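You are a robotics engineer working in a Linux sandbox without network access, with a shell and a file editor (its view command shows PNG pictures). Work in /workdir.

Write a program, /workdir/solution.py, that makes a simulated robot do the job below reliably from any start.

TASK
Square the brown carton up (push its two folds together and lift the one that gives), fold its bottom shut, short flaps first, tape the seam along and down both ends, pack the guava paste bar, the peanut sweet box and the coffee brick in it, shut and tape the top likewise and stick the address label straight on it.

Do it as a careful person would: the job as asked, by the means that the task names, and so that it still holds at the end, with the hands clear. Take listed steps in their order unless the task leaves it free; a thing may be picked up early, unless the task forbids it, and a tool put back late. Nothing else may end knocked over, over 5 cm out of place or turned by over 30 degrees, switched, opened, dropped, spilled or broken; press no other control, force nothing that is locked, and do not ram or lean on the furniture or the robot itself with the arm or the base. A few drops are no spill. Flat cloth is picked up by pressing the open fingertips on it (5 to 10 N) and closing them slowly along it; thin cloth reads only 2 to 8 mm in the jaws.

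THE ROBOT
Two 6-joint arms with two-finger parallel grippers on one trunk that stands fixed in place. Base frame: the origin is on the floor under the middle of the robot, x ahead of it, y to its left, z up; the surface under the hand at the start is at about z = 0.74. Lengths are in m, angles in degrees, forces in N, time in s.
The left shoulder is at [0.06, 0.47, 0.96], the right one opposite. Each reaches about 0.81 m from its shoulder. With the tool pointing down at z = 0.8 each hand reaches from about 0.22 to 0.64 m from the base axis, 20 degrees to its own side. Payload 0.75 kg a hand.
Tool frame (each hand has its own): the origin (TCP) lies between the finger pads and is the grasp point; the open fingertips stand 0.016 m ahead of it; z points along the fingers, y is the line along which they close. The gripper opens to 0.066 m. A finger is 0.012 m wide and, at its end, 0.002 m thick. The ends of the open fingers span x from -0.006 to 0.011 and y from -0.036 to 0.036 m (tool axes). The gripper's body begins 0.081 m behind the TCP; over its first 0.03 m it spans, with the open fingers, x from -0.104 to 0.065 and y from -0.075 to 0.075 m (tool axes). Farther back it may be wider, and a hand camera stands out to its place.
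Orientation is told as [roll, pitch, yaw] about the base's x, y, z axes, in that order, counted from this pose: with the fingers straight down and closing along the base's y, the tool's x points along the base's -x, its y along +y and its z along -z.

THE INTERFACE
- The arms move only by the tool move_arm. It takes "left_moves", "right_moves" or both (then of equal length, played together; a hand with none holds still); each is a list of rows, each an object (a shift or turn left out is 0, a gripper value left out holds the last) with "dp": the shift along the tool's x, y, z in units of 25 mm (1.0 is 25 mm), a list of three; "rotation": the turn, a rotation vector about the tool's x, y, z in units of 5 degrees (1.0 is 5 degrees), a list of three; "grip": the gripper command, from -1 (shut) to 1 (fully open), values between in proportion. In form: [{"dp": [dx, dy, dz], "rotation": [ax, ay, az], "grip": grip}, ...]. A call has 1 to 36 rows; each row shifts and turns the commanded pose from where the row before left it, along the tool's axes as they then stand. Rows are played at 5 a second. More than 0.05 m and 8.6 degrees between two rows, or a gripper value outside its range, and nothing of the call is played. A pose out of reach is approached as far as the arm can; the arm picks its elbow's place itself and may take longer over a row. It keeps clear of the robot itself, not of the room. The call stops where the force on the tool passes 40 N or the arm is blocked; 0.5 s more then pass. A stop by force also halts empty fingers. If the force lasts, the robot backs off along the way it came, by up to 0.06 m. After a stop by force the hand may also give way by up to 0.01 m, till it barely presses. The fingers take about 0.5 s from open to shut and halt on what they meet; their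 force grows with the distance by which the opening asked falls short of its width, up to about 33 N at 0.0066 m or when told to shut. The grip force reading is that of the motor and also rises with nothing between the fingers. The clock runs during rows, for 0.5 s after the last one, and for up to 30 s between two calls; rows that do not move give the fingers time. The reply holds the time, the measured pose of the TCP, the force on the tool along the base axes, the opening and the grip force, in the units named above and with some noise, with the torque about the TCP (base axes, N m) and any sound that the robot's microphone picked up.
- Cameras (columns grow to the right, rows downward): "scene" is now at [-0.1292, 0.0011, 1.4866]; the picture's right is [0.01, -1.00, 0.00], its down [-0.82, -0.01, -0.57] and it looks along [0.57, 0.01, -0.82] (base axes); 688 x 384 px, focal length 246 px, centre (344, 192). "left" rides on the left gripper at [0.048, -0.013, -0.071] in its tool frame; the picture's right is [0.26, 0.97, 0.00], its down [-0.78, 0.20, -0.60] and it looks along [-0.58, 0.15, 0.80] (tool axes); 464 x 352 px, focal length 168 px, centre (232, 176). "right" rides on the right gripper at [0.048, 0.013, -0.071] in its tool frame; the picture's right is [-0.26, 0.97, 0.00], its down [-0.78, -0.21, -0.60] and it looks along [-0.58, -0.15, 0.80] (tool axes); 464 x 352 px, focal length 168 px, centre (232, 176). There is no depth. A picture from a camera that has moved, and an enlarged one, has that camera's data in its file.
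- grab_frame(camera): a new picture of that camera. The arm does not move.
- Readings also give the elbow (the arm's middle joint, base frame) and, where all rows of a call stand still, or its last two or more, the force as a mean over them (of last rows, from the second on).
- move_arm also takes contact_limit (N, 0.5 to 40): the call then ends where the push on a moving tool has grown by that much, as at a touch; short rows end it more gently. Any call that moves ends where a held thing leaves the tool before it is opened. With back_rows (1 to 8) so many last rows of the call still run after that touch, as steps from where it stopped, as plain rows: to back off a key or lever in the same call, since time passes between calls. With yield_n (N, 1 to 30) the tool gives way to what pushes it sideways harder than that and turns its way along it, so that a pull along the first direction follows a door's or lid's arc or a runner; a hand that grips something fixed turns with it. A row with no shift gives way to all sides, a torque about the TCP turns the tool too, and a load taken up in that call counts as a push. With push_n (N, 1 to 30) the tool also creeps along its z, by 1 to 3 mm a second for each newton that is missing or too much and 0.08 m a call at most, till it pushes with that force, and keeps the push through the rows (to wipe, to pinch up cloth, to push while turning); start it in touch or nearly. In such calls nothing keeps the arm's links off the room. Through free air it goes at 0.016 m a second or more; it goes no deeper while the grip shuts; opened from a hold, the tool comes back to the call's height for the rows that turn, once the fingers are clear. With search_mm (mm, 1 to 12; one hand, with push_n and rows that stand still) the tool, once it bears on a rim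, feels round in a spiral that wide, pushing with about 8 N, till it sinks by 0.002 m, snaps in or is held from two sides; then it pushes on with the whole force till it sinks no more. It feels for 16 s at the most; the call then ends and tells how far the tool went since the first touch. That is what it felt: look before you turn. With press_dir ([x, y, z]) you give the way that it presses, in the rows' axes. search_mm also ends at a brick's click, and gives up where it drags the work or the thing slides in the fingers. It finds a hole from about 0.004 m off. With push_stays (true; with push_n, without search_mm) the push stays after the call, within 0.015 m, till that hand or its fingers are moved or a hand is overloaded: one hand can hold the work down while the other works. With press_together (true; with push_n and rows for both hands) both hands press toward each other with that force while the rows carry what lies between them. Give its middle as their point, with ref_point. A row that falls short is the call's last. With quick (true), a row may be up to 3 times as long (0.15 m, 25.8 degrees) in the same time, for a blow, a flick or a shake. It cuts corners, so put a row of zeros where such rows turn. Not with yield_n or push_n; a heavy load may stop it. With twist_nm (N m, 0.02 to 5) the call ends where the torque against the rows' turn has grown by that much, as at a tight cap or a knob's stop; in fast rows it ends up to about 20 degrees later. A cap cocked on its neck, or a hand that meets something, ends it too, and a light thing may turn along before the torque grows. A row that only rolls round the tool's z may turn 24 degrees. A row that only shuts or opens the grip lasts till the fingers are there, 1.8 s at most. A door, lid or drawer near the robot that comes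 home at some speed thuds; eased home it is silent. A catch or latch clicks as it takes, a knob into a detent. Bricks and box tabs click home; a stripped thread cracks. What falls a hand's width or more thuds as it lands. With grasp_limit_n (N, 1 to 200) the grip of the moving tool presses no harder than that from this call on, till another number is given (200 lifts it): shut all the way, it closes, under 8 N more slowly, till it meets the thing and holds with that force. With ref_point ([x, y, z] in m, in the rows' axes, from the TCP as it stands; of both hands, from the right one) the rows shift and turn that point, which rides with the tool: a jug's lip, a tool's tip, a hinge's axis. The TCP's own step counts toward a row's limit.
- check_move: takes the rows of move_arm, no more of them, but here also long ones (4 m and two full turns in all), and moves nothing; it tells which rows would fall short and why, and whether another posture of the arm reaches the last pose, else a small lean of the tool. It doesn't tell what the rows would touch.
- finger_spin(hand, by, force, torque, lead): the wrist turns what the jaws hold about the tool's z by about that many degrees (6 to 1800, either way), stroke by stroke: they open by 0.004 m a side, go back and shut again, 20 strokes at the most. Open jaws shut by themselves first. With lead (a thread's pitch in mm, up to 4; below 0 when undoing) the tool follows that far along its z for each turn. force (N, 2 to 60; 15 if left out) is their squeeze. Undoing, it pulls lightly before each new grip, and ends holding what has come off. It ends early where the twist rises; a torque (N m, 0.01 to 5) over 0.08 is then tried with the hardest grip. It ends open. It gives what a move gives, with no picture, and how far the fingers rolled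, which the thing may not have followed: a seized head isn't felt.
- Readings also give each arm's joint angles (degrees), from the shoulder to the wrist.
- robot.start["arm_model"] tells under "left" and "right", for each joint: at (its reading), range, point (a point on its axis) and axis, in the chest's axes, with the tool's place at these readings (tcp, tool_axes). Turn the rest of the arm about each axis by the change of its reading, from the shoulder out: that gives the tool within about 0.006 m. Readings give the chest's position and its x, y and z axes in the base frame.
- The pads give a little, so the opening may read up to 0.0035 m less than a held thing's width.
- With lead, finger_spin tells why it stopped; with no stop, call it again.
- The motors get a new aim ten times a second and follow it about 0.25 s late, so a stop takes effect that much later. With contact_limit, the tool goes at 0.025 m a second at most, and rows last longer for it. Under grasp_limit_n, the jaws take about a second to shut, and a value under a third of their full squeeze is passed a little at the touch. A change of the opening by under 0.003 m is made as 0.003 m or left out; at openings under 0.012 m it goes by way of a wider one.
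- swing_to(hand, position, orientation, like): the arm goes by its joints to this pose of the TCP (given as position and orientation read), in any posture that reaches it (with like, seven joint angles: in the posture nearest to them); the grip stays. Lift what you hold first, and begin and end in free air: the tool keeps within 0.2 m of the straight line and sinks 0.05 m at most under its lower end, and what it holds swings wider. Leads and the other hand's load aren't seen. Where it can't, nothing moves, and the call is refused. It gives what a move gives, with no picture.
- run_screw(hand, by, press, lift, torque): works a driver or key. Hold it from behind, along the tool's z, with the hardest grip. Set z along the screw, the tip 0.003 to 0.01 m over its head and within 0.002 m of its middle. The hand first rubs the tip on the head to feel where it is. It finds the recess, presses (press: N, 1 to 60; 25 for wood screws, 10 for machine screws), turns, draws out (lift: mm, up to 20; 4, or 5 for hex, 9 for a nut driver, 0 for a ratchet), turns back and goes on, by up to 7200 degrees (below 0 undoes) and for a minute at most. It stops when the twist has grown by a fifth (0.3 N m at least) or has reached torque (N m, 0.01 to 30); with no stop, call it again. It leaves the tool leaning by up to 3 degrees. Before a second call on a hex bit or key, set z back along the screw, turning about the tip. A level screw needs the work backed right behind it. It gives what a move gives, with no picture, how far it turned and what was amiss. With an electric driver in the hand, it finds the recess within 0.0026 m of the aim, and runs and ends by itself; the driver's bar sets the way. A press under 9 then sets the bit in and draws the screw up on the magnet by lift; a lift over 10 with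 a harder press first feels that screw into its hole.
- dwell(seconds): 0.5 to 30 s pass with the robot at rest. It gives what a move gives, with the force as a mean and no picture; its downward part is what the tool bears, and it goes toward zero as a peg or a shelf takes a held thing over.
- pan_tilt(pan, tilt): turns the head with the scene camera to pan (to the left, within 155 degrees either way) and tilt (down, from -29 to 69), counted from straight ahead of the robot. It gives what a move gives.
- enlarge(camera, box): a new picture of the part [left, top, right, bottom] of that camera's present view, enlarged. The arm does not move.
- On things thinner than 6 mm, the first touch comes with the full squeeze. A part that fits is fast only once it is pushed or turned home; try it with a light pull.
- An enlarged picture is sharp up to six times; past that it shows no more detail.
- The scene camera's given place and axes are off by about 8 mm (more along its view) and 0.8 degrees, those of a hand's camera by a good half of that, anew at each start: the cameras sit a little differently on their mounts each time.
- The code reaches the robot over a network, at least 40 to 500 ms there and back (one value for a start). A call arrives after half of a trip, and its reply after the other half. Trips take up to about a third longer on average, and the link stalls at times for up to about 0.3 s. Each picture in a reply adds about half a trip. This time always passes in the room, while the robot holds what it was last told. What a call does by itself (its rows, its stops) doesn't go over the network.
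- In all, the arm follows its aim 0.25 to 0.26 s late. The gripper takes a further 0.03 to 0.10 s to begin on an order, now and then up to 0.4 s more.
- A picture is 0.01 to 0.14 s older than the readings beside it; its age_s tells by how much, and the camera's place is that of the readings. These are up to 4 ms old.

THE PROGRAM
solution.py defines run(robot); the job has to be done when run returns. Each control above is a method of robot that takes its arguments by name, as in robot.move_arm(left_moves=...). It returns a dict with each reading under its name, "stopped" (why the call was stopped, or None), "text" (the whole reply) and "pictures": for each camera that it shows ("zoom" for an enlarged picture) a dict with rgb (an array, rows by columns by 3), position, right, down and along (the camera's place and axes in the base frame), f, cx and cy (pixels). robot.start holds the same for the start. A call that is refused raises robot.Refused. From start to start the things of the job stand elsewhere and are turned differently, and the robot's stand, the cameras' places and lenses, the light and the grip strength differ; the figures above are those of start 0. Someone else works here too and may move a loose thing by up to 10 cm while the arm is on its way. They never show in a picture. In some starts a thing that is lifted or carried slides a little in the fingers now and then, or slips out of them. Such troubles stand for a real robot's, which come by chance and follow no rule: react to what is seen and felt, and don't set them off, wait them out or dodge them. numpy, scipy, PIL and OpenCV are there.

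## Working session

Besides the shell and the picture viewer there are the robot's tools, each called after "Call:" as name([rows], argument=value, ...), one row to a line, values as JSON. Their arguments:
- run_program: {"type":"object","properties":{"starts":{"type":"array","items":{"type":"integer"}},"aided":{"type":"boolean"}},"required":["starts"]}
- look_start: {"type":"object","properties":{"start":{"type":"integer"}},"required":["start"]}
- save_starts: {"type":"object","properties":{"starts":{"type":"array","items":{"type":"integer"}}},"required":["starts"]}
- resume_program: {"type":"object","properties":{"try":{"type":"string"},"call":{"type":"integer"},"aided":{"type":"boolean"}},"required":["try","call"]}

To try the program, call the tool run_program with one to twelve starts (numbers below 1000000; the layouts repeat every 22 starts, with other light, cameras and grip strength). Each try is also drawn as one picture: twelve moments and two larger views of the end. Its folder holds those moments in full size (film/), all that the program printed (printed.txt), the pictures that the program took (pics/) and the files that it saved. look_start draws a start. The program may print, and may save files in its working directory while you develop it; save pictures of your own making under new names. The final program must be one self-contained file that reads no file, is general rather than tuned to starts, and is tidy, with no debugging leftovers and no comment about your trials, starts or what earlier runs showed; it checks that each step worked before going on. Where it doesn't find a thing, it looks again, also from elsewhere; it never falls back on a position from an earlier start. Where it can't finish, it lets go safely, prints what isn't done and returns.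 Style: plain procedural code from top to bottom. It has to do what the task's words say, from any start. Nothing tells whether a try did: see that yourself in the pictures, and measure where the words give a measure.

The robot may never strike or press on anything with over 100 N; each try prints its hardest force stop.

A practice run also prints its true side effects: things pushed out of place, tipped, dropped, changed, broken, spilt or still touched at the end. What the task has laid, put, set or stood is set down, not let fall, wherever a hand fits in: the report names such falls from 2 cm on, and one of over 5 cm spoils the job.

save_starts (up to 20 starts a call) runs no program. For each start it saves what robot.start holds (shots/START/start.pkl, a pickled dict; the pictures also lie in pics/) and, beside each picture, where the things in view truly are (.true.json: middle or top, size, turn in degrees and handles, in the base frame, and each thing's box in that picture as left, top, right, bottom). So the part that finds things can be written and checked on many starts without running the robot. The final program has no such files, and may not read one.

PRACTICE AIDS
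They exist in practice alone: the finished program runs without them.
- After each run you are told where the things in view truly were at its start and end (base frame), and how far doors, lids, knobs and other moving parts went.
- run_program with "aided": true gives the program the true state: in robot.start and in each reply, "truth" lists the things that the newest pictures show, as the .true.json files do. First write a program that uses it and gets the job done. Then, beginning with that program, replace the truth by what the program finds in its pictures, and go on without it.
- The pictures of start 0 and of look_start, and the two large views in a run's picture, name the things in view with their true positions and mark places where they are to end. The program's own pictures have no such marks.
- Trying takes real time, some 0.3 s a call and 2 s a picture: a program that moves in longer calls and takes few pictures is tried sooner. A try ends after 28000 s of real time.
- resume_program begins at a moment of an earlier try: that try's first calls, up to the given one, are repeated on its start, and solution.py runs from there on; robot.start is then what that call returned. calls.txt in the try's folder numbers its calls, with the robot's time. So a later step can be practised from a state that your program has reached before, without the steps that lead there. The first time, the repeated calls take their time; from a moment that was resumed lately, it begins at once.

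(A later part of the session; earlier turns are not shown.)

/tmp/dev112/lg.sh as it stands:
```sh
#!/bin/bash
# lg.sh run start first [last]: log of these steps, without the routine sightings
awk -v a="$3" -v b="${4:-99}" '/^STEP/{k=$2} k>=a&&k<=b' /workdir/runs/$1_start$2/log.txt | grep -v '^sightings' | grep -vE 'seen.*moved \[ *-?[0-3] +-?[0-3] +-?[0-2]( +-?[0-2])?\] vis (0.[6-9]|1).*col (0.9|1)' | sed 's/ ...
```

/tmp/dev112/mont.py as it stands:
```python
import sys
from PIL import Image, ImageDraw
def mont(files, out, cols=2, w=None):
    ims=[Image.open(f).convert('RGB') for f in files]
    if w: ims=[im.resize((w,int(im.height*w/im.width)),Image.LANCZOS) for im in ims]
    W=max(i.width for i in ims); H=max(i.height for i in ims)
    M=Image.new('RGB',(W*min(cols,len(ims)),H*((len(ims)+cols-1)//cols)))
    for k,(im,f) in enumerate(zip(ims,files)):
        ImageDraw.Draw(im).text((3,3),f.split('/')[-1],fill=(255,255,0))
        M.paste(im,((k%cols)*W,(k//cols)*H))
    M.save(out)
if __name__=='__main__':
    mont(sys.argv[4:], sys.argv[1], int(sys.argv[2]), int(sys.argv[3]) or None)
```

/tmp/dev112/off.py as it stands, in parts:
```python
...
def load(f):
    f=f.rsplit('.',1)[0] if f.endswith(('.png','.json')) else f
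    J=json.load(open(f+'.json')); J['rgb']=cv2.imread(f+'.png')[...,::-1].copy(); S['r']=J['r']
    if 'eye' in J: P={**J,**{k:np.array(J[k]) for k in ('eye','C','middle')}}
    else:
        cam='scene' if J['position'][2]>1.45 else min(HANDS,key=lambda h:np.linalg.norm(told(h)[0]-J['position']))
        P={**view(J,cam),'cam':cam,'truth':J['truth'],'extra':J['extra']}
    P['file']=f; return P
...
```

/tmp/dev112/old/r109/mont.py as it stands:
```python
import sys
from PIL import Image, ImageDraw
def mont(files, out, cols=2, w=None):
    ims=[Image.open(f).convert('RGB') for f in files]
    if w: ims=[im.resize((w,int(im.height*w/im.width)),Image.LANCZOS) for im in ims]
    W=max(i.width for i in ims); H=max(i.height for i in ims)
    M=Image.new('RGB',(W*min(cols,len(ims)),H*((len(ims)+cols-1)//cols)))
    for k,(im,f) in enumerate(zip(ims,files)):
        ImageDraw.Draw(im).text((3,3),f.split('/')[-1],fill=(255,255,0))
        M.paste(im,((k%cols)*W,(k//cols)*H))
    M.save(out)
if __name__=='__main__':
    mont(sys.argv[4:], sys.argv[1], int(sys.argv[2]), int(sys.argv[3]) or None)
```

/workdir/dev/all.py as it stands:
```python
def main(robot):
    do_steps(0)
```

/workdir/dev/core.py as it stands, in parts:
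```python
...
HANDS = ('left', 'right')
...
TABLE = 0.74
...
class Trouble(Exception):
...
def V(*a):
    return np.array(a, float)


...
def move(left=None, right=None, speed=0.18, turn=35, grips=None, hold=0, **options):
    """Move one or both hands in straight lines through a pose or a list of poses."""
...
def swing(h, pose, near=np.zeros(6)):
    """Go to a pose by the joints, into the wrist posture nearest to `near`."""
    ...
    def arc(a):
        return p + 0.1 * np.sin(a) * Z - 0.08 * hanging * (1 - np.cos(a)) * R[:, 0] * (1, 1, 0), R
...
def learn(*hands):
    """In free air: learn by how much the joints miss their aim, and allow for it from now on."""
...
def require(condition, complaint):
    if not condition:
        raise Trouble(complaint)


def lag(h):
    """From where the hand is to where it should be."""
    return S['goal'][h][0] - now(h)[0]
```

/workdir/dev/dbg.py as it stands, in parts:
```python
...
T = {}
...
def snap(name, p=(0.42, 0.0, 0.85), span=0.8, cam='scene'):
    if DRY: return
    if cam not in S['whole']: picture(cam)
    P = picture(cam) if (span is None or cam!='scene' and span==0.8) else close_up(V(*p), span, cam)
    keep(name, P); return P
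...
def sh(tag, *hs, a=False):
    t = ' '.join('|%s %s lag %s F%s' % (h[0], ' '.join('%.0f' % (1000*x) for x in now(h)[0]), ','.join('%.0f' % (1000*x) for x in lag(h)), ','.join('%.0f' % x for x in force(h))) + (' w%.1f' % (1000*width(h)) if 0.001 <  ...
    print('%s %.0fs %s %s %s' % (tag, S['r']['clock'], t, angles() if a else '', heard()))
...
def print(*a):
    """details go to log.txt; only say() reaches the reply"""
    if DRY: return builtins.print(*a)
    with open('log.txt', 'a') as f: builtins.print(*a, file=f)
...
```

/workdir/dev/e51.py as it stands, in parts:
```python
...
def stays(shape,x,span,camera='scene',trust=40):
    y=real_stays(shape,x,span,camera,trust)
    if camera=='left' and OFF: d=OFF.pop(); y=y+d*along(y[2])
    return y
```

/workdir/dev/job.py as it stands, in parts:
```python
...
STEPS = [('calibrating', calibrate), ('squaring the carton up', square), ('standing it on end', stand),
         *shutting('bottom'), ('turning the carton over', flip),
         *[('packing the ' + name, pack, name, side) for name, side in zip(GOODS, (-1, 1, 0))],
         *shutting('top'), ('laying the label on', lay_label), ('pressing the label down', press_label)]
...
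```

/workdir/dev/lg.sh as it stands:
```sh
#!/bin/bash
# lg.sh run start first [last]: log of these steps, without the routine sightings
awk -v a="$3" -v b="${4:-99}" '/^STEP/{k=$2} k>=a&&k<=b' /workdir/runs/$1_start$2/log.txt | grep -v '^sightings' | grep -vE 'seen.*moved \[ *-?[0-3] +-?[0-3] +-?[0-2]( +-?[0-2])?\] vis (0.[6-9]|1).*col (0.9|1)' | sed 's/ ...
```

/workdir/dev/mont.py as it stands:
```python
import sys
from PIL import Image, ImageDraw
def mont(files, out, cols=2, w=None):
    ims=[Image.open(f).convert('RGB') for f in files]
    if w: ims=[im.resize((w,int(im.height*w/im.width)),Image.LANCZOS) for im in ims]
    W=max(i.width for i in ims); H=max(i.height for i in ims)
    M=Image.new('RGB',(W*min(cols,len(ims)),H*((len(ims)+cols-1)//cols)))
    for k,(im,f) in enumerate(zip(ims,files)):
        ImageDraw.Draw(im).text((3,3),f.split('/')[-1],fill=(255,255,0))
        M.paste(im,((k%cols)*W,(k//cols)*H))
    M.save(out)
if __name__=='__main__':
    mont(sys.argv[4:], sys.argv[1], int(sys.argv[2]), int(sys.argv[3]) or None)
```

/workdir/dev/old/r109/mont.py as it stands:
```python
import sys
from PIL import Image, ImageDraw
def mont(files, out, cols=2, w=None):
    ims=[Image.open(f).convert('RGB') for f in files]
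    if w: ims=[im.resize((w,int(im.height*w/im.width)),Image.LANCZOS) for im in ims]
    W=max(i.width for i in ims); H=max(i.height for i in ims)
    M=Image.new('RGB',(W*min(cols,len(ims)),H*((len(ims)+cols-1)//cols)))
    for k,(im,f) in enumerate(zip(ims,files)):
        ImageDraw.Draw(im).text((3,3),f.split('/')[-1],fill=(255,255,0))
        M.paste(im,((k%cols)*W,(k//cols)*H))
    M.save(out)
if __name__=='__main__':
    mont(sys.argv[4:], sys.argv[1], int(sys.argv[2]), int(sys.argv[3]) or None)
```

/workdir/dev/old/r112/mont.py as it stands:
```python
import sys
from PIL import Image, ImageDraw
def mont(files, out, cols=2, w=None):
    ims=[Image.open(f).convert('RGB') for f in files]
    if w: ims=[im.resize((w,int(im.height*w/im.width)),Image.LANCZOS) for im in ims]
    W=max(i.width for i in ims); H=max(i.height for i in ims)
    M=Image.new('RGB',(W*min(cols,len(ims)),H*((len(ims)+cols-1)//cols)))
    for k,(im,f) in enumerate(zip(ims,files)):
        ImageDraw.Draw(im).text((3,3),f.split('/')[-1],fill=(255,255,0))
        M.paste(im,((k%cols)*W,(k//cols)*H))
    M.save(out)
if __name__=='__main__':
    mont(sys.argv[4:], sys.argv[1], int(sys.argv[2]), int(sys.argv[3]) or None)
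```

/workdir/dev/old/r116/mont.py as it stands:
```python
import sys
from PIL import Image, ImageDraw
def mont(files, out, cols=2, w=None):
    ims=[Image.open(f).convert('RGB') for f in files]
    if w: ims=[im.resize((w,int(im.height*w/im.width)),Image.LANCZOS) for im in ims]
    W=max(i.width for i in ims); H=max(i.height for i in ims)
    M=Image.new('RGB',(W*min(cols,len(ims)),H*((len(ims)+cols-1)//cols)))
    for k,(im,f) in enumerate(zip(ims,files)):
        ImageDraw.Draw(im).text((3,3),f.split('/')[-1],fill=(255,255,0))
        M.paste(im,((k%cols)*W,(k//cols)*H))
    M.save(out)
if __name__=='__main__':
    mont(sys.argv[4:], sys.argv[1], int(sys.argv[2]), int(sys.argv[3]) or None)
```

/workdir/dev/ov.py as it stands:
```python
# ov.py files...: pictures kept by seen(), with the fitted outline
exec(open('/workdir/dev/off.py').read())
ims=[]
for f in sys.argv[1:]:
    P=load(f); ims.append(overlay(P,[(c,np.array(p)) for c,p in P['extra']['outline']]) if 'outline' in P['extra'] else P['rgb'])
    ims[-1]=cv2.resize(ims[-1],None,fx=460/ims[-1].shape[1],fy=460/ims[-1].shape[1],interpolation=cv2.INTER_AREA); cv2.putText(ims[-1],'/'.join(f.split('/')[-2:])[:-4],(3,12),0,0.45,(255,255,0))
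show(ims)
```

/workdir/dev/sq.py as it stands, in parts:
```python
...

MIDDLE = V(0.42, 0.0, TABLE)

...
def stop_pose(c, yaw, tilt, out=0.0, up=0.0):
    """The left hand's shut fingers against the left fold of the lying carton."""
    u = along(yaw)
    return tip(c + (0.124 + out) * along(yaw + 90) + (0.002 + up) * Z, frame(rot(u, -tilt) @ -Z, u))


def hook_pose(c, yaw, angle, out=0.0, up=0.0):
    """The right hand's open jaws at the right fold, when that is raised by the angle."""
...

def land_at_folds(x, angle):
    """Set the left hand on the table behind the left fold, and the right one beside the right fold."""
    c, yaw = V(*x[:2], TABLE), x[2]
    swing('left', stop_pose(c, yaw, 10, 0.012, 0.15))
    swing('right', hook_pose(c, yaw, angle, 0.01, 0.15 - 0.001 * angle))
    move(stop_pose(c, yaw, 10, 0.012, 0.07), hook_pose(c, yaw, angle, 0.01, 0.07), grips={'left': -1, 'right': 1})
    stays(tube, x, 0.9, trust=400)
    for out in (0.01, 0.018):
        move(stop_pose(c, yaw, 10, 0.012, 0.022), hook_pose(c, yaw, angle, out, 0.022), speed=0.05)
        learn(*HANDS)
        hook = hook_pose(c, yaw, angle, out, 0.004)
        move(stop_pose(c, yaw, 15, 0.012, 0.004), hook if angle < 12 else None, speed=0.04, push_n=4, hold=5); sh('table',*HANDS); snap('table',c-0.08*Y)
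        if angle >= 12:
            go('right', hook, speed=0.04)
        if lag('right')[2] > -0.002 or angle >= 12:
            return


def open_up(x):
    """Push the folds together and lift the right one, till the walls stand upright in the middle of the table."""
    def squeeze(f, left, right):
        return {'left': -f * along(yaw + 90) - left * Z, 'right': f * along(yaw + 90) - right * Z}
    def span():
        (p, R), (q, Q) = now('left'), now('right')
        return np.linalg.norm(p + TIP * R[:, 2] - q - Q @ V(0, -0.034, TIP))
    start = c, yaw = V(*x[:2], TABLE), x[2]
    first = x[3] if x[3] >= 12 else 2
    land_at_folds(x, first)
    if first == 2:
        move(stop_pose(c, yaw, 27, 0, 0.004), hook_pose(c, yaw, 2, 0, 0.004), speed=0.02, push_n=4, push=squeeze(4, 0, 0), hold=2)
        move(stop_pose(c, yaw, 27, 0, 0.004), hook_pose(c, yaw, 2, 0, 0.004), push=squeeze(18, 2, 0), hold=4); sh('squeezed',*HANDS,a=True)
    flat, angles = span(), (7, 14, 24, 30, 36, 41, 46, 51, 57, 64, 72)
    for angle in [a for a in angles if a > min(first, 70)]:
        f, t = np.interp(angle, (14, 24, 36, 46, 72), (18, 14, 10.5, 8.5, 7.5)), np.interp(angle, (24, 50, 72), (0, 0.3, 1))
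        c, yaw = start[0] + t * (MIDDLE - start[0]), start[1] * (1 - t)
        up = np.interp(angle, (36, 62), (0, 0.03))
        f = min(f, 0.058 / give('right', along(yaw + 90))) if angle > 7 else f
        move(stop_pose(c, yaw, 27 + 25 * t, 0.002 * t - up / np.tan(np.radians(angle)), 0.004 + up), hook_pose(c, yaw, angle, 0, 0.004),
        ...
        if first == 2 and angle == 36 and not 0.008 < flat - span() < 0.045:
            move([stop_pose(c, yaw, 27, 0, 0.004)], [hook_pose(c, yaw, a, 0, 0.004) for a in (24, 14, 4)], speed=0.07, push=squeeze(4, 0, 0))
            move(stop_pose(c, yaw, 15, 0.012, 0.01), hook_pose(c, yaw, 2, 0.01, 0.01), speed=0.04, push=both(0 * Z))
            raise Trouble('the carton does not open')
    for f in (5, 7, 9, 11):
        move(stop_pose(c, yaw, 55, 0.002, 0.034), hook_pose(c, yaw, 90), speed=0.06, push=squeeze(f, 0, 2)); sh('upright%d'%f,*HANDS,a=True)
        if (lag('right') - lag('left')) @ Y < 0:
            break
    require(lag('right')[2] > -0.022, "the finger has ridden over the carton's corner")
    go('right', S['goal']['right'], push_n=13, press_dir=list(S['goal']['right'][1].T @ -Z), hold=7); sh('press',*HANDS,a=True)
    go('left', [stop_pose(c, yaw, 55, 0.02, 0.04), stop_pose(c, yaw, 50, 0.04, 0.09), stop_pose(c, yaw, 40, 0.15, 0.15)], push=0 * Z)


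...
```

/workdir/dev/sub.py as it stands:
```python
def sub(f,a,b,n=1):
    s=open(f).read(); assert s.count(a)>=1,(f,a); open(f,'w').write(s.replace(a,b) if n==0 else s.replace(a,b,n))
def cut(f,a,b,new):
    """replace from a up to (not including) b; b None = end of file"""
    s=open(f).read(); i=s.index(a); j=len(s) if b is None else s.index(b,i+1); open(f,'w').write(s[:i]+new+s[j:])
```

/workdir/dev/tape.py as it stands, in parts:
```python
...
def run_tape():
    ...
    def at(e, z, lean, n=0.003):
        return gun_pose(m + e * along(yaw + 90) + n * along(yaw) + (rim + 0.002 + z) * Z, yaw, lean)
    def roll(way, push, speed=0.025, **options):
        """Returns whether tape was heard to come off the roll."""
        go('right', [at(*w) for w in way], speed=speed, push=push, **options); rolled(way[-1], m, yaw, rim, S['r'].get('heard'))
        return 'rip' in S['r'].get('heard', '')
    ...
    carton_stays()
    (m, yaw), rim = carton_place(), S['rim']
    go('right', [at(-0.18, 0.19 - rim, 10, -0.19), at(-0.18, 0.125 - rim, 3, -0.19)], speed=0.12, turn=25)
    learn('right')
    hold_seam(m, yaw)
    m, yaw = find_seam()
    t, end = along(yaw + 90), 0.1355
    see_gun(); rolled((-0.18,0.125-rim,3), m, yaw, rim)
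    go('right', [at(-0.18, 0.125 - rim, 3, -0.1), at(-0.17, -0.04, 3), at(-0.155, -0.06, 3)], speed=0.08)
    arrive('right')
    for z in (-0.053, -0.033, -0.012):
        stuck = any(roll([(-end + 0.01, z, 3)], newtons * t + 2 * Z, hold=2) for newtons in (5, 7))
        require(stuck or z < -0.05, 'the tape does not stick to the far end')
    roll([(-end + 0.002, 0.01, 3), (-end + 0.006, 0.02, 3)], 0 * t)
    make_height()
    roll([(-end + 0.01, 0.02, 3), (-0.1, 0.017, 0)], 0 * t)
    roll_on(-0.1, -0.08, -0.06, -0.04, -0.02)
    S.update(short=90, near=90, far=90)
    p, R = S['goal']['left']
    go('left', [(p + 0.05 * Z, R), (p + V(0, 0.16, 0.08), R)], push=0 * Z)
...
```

Call:
resume_program(try="117_start10", call=94, aided=true)

```text
start 10: the program ran to its end; ended at 294 s after 92 calls; force stops 0; side effects: none; picture: runs/119_start10/film.png
truly, at the start (base frame, m): brown carton middle [0.367, 0.118, 0.742], turned -64.0 degrees; guava paste bar middle [0.294, 0.388, 0.759], turned 45.0 degrees; brown carton inside top [0.327, 0.099, 0.828], turned -64.0 degrees; peanut sweet box middle [0.406, 0.364, 0.759], turned -98.0 degrees; coffee brick middle [0.606, 0.372, 0.761], turned 27.0 degrees; address label middle [0.601, -0.431, 0.815], turned -90.0 degrees; brown carton back bottom flap middle [0.359, -0.075, 0.752], turned to 0.0 degrees (shut 90.0, open 0.0); brown carton front bottom flap middle [0.283, 0.077, 0.742], turned to 0.0 degrees (shut 90.0, open 0.0); brown carton left bottom flap middle [0.271, 0.11, 0.749], turned to 0.0 degrees (shut 90.0, open 0.0); brown carton back wall middle [0.443, -0.034, 0.752], turned to 178.0 degrees (shut 90.0, open 0.0); brown carton left wall middle [0.351, 0.15, 0.749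], turned to 2.0 degrees (shut 90.0, open 0.0); brown carton left top flap middle [0.432, 0.19, 0.749], turned to 0.0 degrees (shut 90.0, open 0.0); brown carton front top flap middle [0.451, 0.16, 0.742], turned to 0.0 degrees (shut 90.0, open 0.0); brown carton back top flap middle [0.527, 0.008, 0.752], turned to 0.0 degrees (shut 90.0, open 0.0); red tape gun middle [0.383, -0.267, 0.769], turned -6.0 degrees
truly, at the end (base frame, m): brown carton middle [0.325, 0.007, 0.876], turned -89.0 degrees; guava paste bar middle [0.294, 0.388, 0.759], turned 45.0 degrees; peanut sweet box middle [0.406, 0.364, 0.759], turned -98.0 degrees; coffee brick middle [0.606, 0.372, 0.761], turned 27.0 degrees; address label middle [0.601, -0.431, 0.815], turned -90.0 degrees; brown carton right bottom flap middle [0.414, -0.115, 0.966], turned to 0.1 degrees (shut 90.0, open 0.0); brown carton left bottom flap middle [0.41, 0.129, 0.966], turned to 0.0 degrees (shut 90.0, open 0.0); brown carton right wall middle [0.414, -0.115, 0.876], turned to 88.7 degrees (shut 90.0, open 0.0); brown carton left wall middle [0.41, 0.129, 0.876], turned to 88.7 degrees (shut 90.0, open 0.0); red tape gun middle [0.381, -0.278, 0.769], turned -7.0 degrees; brown carton right top flap middle [0.414, -0.115, 0.787], turned to 0.2 degrees (shut 90.0, open 0.0); brown carton left top flap middle [0.41, 0.129, 0.787], turned to 0.0 degrees (shut 90.0, open 0.0); brown carton back bottom flap middle [0.499, 0.007, 0.97], turned to 0.2 degrees (shut 90.0, open 0.0); brown carton back wall middle [0.499, 0.007, 0.876], turned to 91.3 degrees (shut 90.0, open 0.0); brown carton front bottom flap middle [0.326, 0.007, 0.97], turned to 1.0 degrees (shut 90.0, open 0.0); label feeder middle [0.627, -0.432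, 0.777], turned -90.0 degrees
truly, parts that move: brown carton back bottom flap turns from 90 (shut) to 0 (open) degrees: 0 at the start, 0 to 0.2 on the way, 0.2 at the end; brown carton front bottom flap turns from 90 (shut) to 0 (open) degrees: 0 at the start, 0 to 3.4 on the way, 1 at the end; brown carton left bottom flap turns from 90 (shut) to 0 (open) degrees: 0 at the start, 0 to 0 on the way, 0 at the end; brown carton back wall turns from 90 (shut) to 0 (open) degrees: 178 at the start, 45 to 178 on the way, 91.3 at the end; brown carton left wall turns from 90 (shut) to 0 (open) degrees: 2 at the start, 2 to 135 on the way, 88.7 at the end; brown carton left top flap turns from 90 (shut) to 0 (open) degrees: 0 at the start, 0 to 0 on the way, 0 at the end; brown carton front top flap turns from 90 (shut) to 0 (open) degrees: 0 at the start, 0 to 0.3 on the way, 0.3 at the end; brown carton back top flap turns from 90 (shut) to 0 (open) degrees: 0 at the start, -1.4 to 0.3 on the way, -1 at the end
TROUBLE #35 200s the carton does not stay square | square:901
ALL DONE 293s
```

Call:
resume_program(try="117_start14", call=392, aided=true)

```text
start 14: the program ran to its end; ended at 732 s after 116 calls; force stops 0; side effects: none; picture: runs/120_start14/film.png
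truly, at the start (base frame, m): guava paste bar middle [0.367, 0.407, 0.759], turned 110.0 degrees; brown carton inside top [0.426, 0.087, 0.828], turned -97.0 degrees; peanut sweet box middle [0.501, 0.428, 0.759], turned 81.0 degrees; coffee brick middle [0.641, 0.323, 0.761], turned -129.0 degrees; address label middle [0.456, -0.474, 0.815], turned -66.0 degrees; brown carton back bottom flap middle [0.357, -0.075, 0.752], turned to 0.0 degrees (shut 90.0, open 0.0); brown carton back wall middle [0.45, -0.087, 0.752], turned to 178.0 degrees (shut 90.0, open 0.0); brown carton front bottom flap middle [0.377, 0.093, 0.742], turned to 0.0 degrees (shut 90.0, open 0.0); brown carton back top flap middle [0.543, -0.098, 0.752], turned to 0.0 degrees (shut 90.0, open 0.0); brown carton left bottom flap middle [0.385, 0.128, 0.749], turned to 0.0 degrees (shut 90.0, open 0.0); brown carton left wall middle [0.475, 0.117, 0.749], turned to 2.0 degrees (shut 90.0, open 0.0); brown carton front top flap middle [0.564, 0.07, 0.742], turned to 0.0 degrees (shut 90.0, open 0.0); brown carton left top flap middle [0.564, 0.106, 0.749], turned to 0.0 degrees (shut 90.0, open 0.0); red tape gun middle [0.592, -0.272, 0.769], turned -6.0 degrees
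truly, at the end (base frame, m): brown carton middle [0.508, 0.003, 0.792], turned -90.0 degrees; guava paste bar middle [0.434, -0.084, 0.766], turned 3.0 degrees; brown carton inside top [0.421, 0.004, 0.748], turned -90.0 degrees; peanut sweet box middle [0.432, 0.09, 0.766], turned 2.0 degrees; coffee brick middle [0.436, 0.001, 0.765], turned 180.0 degrees; address label middle [0.456, -0.474, 0.815], turned -66.0 degrees; label feeder middle [0.48, -0.464, 0.777], turned -66.0 degrees
truly, parts that move: brown carton back bottom flap turns from 90 (shut) to 0 (open) degrees: 0 at the start, 0 to 90.4 on the way, 90.2 at the end; brown carton back wall turns from 90 (shut) to 0 (open) degrees: 178 at the start, 45 to 178 on the way, 89.9 at the end; brown carton front bottom flap turns from 90 (shut) to 0 (open) degrees: 0 at the start, 0 to 90.3 on the way, 90.1 at the end; brown carton back top flap turns from 90 (shut) to 0 (open) degrees: 0 at the start, -3.7 to 10.9 on the way, 0 at the end; brown carton left bottom flap turns from 90 (shut) to 0 (open) degrees: 0 at the start, 0 to 141.8 on the way, 90 at the end; brown carton left wall turns from 90 (shut) to 0 (open) degrees: 2 at the start, 2 to 135 on the way, 90.1 at the end; brown carton front top flap turns from 90 (shut) to 0 (open) degrees: 0 at the start, -8.3 to 4.6 on the way, -1.5 at the end; brown carton left top flap turns from 90 (shut) to 0 (open) degrees: 0 at the start, 0 to 0 on the way, -0 at the end
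TROUBLE #8 606s something was moved while the hand was on its way | pack:1471 pick:1403 stays:1719 stays:732
TROUBLE #41 648s the coffee brick has slid in the fingers | pack:1472 place:1439
TROUBLE #76 691s the coffee brick has slid in the fingers | pack:1472 place:1439
ALL DONE 732s
```

Call:
resume_program(try="117_start18", call=324, aided=true)

```text
start 18: the program ran to its end; ended at 697 s after 43 calls; force stops 0; side effects: none; picture: runs/121_start18/film.png
truly, at the start (base frame, m): guava paste bar middle [0.41, 0.29, 0.759], turned -177.0 degrees; brown carton inside top [0.379, 0.059, 0.828], turned -92.0 degrees; peanut sweet box middle [0.601, 0.38, 0.759], turned 136.0 degrees; coffee brick middle [0.697, 0.156, 0.761], turned -80.0 degrees; address label middle [0.548, -0.488, 0.815], turned -121.0 degrees; brown carton back bottom flap middle [0.324, -0.109, 0.752], turned to 0.0 degrees (shut 90.0, open 0.0); brown carton left bottom flap middle [0.335, 0.096, 0.749], turned to 0.0 degrees (shut 90.0, open 0.0); brown carton back wall middle [0.417, -0.112, 0.752], turned to 178.0 degrees (shut 90.0, open 0.0); brown carton left wall middle [0.425, 0.093, 0.749], turned to 2.0 degrees (shut 90.0, open 0.0); brown carton front bottom flap middle [0.33, 0.061, 0.742], turned to 0.0 degrees (shut 90.0, open 0.0); brown carton left top flap middle [0.515, 0.089, 0.749], turned to 0.0 degrees (shut 90.0, open 0.0); brown carton back top flap middle [0.511, -0.116, 0.752], turned to 0.0 degrees (shut 90.0, open 0.0); brown carton front top flap middle [0.517, 0.054, 0.742], turned to 0.0 degrees (shut 90.0, open 0.0); red tape gun middle [0.485, -0.306, 0.769], turned 6.0 degrees
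truly, at the end (base frame, m): brown carton middle [0.51, -0.005, 0.792], turned -92.0 degrees; guava paste bar middle [0.432, -0.086, 0.766], turned -4.0 degrees; brown carton inside top [0.424, -0.002, 0.748], turned -92.0 degrees; peanut sweet box middle [0.437, 0.085, 0.766], turned -179.0 degrees; coffee brick middle [0.439, -0.002, 0.765], turned -2.0 degrees; address label middle [0.548, -0.488, 0.815], turned -121.0 degrees; label feeder middle [0.57, -0.502, 0.777], turned -121.0 degrees; red tape gun middle [0.486, -0.31, 0.769], turned 5.0 degrees
truly, parts that move: brown carton back bottom flap turns from 90 (shut) to 0 (open) degrees: 0 at the start, 0 to 90.4 on the way, 90.2 at the end; brown carton left bottom flap turns from 90 (shut) to 0 (open) degrees: 0 at the start, 0 to 144.1 on the way, 89.9 at the end; brown carton back wall turns from 90 (shut) to 0 (open) degrees: 178 at the start, 45 to 178 on the way, 89.9 at the end; brown carton left wall turns from 90 (shut) to 0 (open) degrees: 2 at the start, 2 to 135 on the way, 90.1 at the end; brown carton front bottom flap turns from 90 (shut) to 0 (open) degrees: 0 at the start, 0 to 90.4 on the way, 90.2 at the end; brown carton left top flap turns from 90 (shut) to 0 (open) degrees: 0 at the start, 0 to 0 on the way, 0 at the end; brown carton back top flap turns from 90 (shut) to 0 (open) degrees: 0 at the start, -2 to 3.1 on the way, -0.5 at the end; brown carton front top flap turns from 90 (shut) to 0 (open) degrees: 0 at the start, -1.5 to 2.7 on the way, -1.5 at the end
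ALL DONE 697s
```

```bash
cd /workdir/dev
W=150 ./lg.sh 119 10 1 2 | grep -v "seen" | head -48; echo; W=200 ./lg.sh 120 14 9 9 | head -50; echo;  W=200 ./lg.sh 121 18 9 9
```

```text
STEP 1 #4 149s squaring the carton up []
table 160s |l 436 205 757 lag -1,-0,4 F4,-3,4 |r 413 -119 913 lag 1,-1,1 F0,0,3 
 64 368 79 41.4 [ 8.279 10.637 -1.141] [ 12.477 -12.853 -0.65 ]
 72 368 88 39.8 [ 8.259 10.568 -2.913] [ 12.352 -11.952 -0.744]
upright5 168s |l 415 131 787 lag 5,8,-2 F2,-0,3 |r 408 -92 916 lag 8,-9,-1 F-6,-5,0 lw=40 br[414, 21, 742] -89.0 
press 170s |l 415 131 786 lag 5,7,-1 F1,-1,2 |r 412 -89 878 lag 4,-11,37 F1,1,4 lw=35 br[415, 27, 742] -89.0 
over 185s |r 412 30 851 lag -3,-5,-6 F-1,-2,3 lw=27 br[420, 63, 742] -90.0 
square 200s in[375, 63, 828] -90.0 
TROUBLE #35 200s the carton does not stay square | square:901
at 200s |l 386 528 1099 lag -0,-0,-1 F1,-0,-3 |r 386 -528 1097 lag 0,0,1 F7,-0,4 
table 214s |l 423 198 757 lag -1,1,4 F4,-3,6 |r 446 -207 854 lag 2,-1,1 F-0,0,3 
 30 422 22 34.4 [-1.72 -4.663 1.742] [-2.231 -2.429 -8.543]
 36 422 31 40.4 [-3.376 -5.677 1.394] [ -4.216 -2.667 -10.595]
 41 422 61 54.0 [3.421 2.019 2.728] [ -2.527 -9.633 -13.766]
 46 422 75 60.8 [3.199 3.016 3.063] [ -2.994 -7.806 -14.879]
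 51 422 87 67.1 [2.798 2.035 4.357] [ -3.911 -7.157 -16.294]
 57 422 95 71.1 [3.328 1.298 5.558] [-10.122 -0.452 -15.882]
 64 422 102 75.3 [ 5.6 -1.501 9.423] [ -9.47 -1.079 -15.451]
 72 422 116 81.9 [ 5.608 -0.341 7.975] [ -7.286 -4.028 -14.172]
upright5 229s |l 415 136 779 lag 5,3,5 F2,1,-1 |r 421 -95 925 lag -5,-5,-10 F-2,-5,7 lw=100 in[365, -6, 843] -91.0 
press 231s |l 415 136 779 lag 5,3,6 F2,1,-2 |r 426 -91 922 lag -10,-10,-7 F3,-0,14 lw=102 in[368, -7, 843] -91.0 
over 246s |r 423 17 881 lag -2,7,4 F-7,-11,3 lw=135 in[364, -2, 828] -87.0 
square 260s in[362, -6, 828] -87.0 
STEP 2 #72 260s standing it on end []
clamp 280s |l 414 137 869 lag -8,-0,-0 F-4,13,6 w58.4 |r 423 -144 868 lag -9,3,1 F-2,-14,4 w58.5 br[415, 0, 742] -87.0 
clamp 282s |l 410 137 892 lag -4,-0,1 F6,11,-8 w59.2 |r 417 -143 891 lag -3,2,3 F6,-12,-7 w59.2 br[410, 1, 765] -88.0 
clamp 287s |l 459 143 900 lag 1,1,1 F-7,13,3 w58.9 |r 460 -137 900 lag -0,3,1 F-6,-13,3 w59.0 lw=88 in[414, 8, 945] -89.0 
clamp 290s |l 462 144 875 lag -2,0,-1 F-7,14,6 w59.2 |r 463 -136 877 lag -3,2,-3 F-6,-12,6 w58.9 in[417, 7, 921] -89.0 
ALL DONE 293s

STEP 9 #0 600s packing the coffee brick [[0.42310599847390834, -0.002712111755715003, -0.9816450266957063], 0.1025, 0, 0, 0, [0.5883270178777438, -0.2767343722733498, -8.691769505658389]]
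 seen green1 scene [645 313 48] moved [2 1 3] vis 0.97 col 0.93 spilt 0.00
 grasp [47.815 20. ]
 seen stays green1 left [613 265 51] moved [-33 -49 4] vis 0.98 col 0.92 spilt 0.00
TROUBLE #8 606s something was moved while the hand was on its way | pack:1471 pick:1403 stays:1719 stays:732
at 606s |l 643 311 820 lag 1,1,3 F-5,3,2 |r 384 -529 1098 lag 0,-0,-0 F1,-1,-0 
 seen green1 left [612 266 50] moved [-2 -5 5] vis 0.80 col 0.96 spilt 0.00
 grasp [49.759 20. ]
 seen stays green1 left [616 272 49] moved [ 5 6 -1] vis 0.99 col 0.92 spilt 0.00
over 621s |l 594 245 811 lag -2,-0,-0 F15,-7,-4 
shut 624s |l 593 244 774 lag -1,0,1 F-1,0,4 w56.6 
 seat [ 35.905 -16.27 1.122] [ 21.265 -0.339 -78.354] [37.714 -7.328 73.042] [279. 214. 160.]
put 642s |l 593 245 774 lag -1,-1,1 F-1,2,1 w56.6 
TROUBLE #41 648s the coffee brick has slid in the fingers | pack:1472 place:1439
at 648s |l 387 526 1097 lag -1,1,1 F6,1,3 |r 384 -529 1098 lag 0,0,-1 F-0,0,1 
 inside []
 grasp [47.316 20. ]
over 664s |l 632 289 811 lag -1,0,-0 F1,0,2 
shut 666s |l 630 290 772 lag 1,-1,3 F-10,4,4 w56.6 
 seat [-19.204 -15.797 1.07 ] [-19.402 -15.158 0.384] [ 30.271 -40.053 63.949] [598. 543. 378.]
put 684s |l 635 290 777 lag -4,-1,-2 F-11,5,1 w56.6 
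TROUBLE #76 691s the coffee brick has slid in the fingers | pack:1472 place:1439
at 691s |l 386 527 1097 lag -0,0,1 F6,0,3 |r 384 -528 1098 lag 0,-0,-1 F0,0,0 
 inside []
 seen green1 scene [618 270 48] moved [1 1 3] vis 0.97 col 0.94 spilt 0.00
 grasp [48.461 20. ]
over 705s |l 621 271 812 lag -2,-0,-1 F4,-2,2 
shut 708s |l 616 272 771 lag 3,-2,4 F-6,4,2 w56.6 
 seat [ 2.701 -13.592 0.405] [ 1.71 -3.893 -12.975] [ 25.504 -30.386 55.237] [553. 473. 380.]
down 722s |l 433 -4 787 lag -2,1,-5 F-8,11,2 w56.6 
 seen green1 left [438 -5 -1] moved [ 6 1 -1] vis 0.84 col 0.97 spilt 0.00
 inside [array([ 0.4378, -0.0051, -0.991 ])]
ALL DONE 732s

STEP 9 #0 628s packing the coffee brick [[0.423712022692938, 0.0006985123545139982, -0.7403772748379275], 0.1025, 0, 0, 0, [0.488768989463153, -0.302814784865905, 6.2012534511260355]]
 seen green1 scene [696 160 100] moved [ -4 -13 -5] vis 0.78 col 0.97 spilt 0.00
on 641s |l 692 161 799 lag -5,3,-1 F-13,6,8 w34.0 
drawn 646s |l 539 238 799 lag -14,6,2 F12,-6,8 w33.9 
 grasp [282.226 20. ]
over 660s |l 534 248 811 lag -0,-2,0 F2,-0,3 
shut 664s |l 534 249 774 lag 0,-2,1 F-4,1,3 w57.0 
 seat [ 7.437 -15.277 0.641] [ 7.292 -15.086 0.379] [ 29.98 -29.911 56.183] [553. 503. 386.]
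down 683s |l 434 1 784 lag -2,0,-1 F-8,11,1 w56.9 
 seen green1 left [438 3 -3] moved [-1 5 -3] vis 0.81 col 0.92 spilt 0.00
 inside [array([ 0.4382, 0.0026, -3.2182])]
ALL DONE 697s
```

```bash
cd /workdir/dev; grep -E "seen|STEP|table" ../runs/119_start10/log.txt | head -16 | sed 's/  */ /g' | cut -c1-140; python3 - <<'E'
import json,glob
for f in sorted(glob.glob('/workdir/runs/119_start10/s*.json'))[:3]:
    J=json.load(open(f)); T=J['truth']; print(f[-16:], J['r']['clock'], {k:(T[k].get('now'),T[k]['at'],T[k].get('centre')) for k in ('left wall','brown carton','back wall') if k in T})
E
python3 mont.py /tmp/m.png 3 460 $(ls ../runs/119_start10/pics/*zoom.png | head -3) ../runs/119_start10/s01*.png
```

```text
STEP 1 #4 149s squaring the carton up []
 seen brown1 scene [427 65 -3 58] moved [16 17 -3 -2] vis 0.98 col 0.99 spilt 0.04
 seen brown1 scene [427 65 -3 57] moved [0 0 0 0] vis 0.98 col 0.99 spilt 0.04
 seen stays brown1 scene [427 65 -3 57] moved [0 0 0 0] vis 0.97 col 0.99 spilt 0.03
table 160s |l 436 205 757 lag -1,-0,4 F4,-3,4 |r 413 -119 913 lag 1,-1,1 F0,0,3 
 seen brown1 scene [425 59 1 26] moved [ 7 13 1 -4] vis 0.98 col 0.98 spilt 0.06
 seen brown1 scene [424 58 1 26] moved [-1 0 0 0] vis 0.98 col 0.98 spilt 0.06
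 seen brown1 scene [424 59 1 26] moved [ 7 13 1 -4] vis 0.98 col 0.98 spilt 0.06
 seen brown1 scene [424 58 1 26] moved [ 0 -1 0 0] vis 0.98 col 0.98 spilt 0.06
 seen stays brown1 scene [424 58 1 26] moved [0 0 0 0] vis 0.98 col 0.99 spilt 0.07
table 214s |l 423 198 757 lag -1,1,4 F4,-3,6 |r 446 -207 854 lag 2,-1,1 F-0,0,3 
 seen brown1 scene [410 -6 2 92] moved [ 2 -1 2 2] vis 0.98 col 0.99 spilt 0.05
 seen brown1 scene [411 -7 2 92] moved [ 0 -1 0 0] vis 0.97 col 0.99 spilt 0.05
STEP 2 #72 260s standing it on end []
 seen brown1 scene [410 -6 2 92] moved [ 1 -2 2 2] vis 0.98 col 0.99 spilt 0.05
 seen brown1 scene [410 -7 2 92] moved [ 0 -1 0 0] vis 0.98 col 0.99 spilt 0.05
0/s01_table.json 159.9 {'left wall': (51.9, 159.9, [0.426, 0.145, 0.812]), 'brown carton': (None, 159.9, [0.423, 0.076, 0.742]), 'back wall': (128.1, 159.9, [0.418, -0.028, 0.879])}
s02_trouble.json 200.2 {'left wall': (25.9, 196.9, [0.42, 0.107, 0.783]), 'brown carton': (None, 200.2, [0.42, 0.063, 0.742]), 'back wall': (154.1, 198.3, [0.421, -0.09, 0.82])}
0/s03_table.json 213.5 {'left wall': (25.9, 213.5, [0.42, 0.107, 0.783]), 'brown carton': (None, 213.5, [0.42, 0.063, 0.742]), 'back wall': (154.1, 213.5, [0.421, -0.09, 0.82])}
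```

View /tmp/m.png

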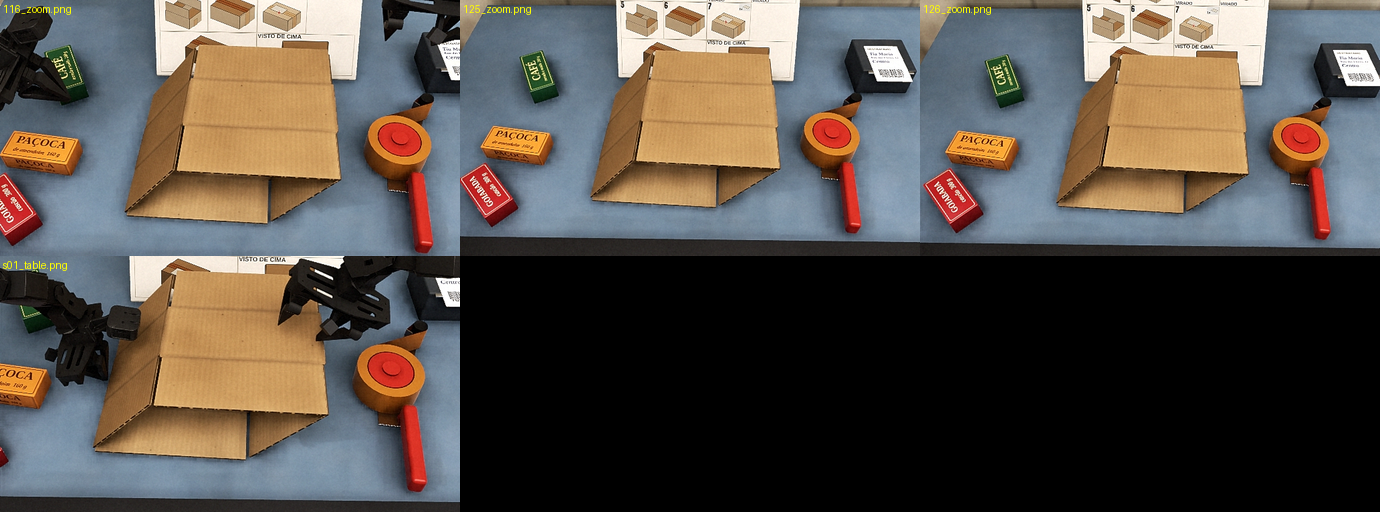

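```bash
cd /workdir/dev; python3 - <<'E'
from sub import *
cut('sq.py','def land_at_folds','def open_up','''def land_at_folds(x, angle):
    """Set the left hand on the table behind the left fold, and the right one beside the right fold."""
    c, yaw, out = V(*x[:2], TABLE), x[2], 0.01 + 0.0005 * angle
    swing('left', stop_pose(c, yaw, 10, 0.012, 0.15))
    swing('right', hook_pose(c, yaw, angle, out, 0.15 - 0.001 * angle))
    move(stop_pose(c, yaw, 10, 0.012, 0.07), hook_pose(c, yaw, angle, out, 0.07), grips={'left': -1, 'right': 1})
    stays(tube, x, 0.9, trust=400)
    for out in (out, out + 0.008):
        move(stop_pose(c, yaw, 10, 0.012, 0.022), hook_pose(c, yaw, angle, out, 0.022 if angle == FLAT else 0.004), speed=0.05)
        learn(*HANDS)
        move(stop_pose(c, yaw, 15, 0.012, 0.004), hook_pose(c, yaw, angle, out, 0.004) if angle == FLAT else None, speed=0.04, push_n=4, hold=5); sh('table',*HANDS); snap('table',c-0.08*Y)
        if angle != FLAT or lag('right')[2] > -0.002:
            return


''')
sub('sq.py',"MIDDLE = V(0.42, 0.0, TABLE)","MIDDLE, FLAT = V(0.42, 0.0, TABLE), 2")
sub('sq.py',"first = x[3] if x[3] >= 12 else 2","first = x[3] if x[3] >= 12 else FLAT")
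sub('sq.py',"first == 2","first == FLAT",0)
sub('sq.py',"hook_pose(c, yaw, 2,","hook_pose(c, yaw, FLAT,",0)
sub('sq.py','''    require(lag('right')[2] > -0.022, "the finger has ridden over the carton's corner")
''','')
sub('sq.py','''hold=7); sh('press',*HANDS,a=True)
''','''hold=7); sh('press',*HANDS,a=True)
    require(abs(lag('right')[2]) < 0.02, "the carton's corner is not between the fingers")
''')
sub('tape.py',"at(-0.17, -0.04, 3), at(-0.155, -0.06, 3)]","at(-0.17, -0.04, 3), at(-0.155, -0.06, 3, 0)]")
sub('tape.py',"roll([(-end + 0.01, z, 3)], newtons","roll([(-end + 0.01, z, 3, -0.001)], newtons")
E
./mk.sh all.py
```

```text
(no output)
```

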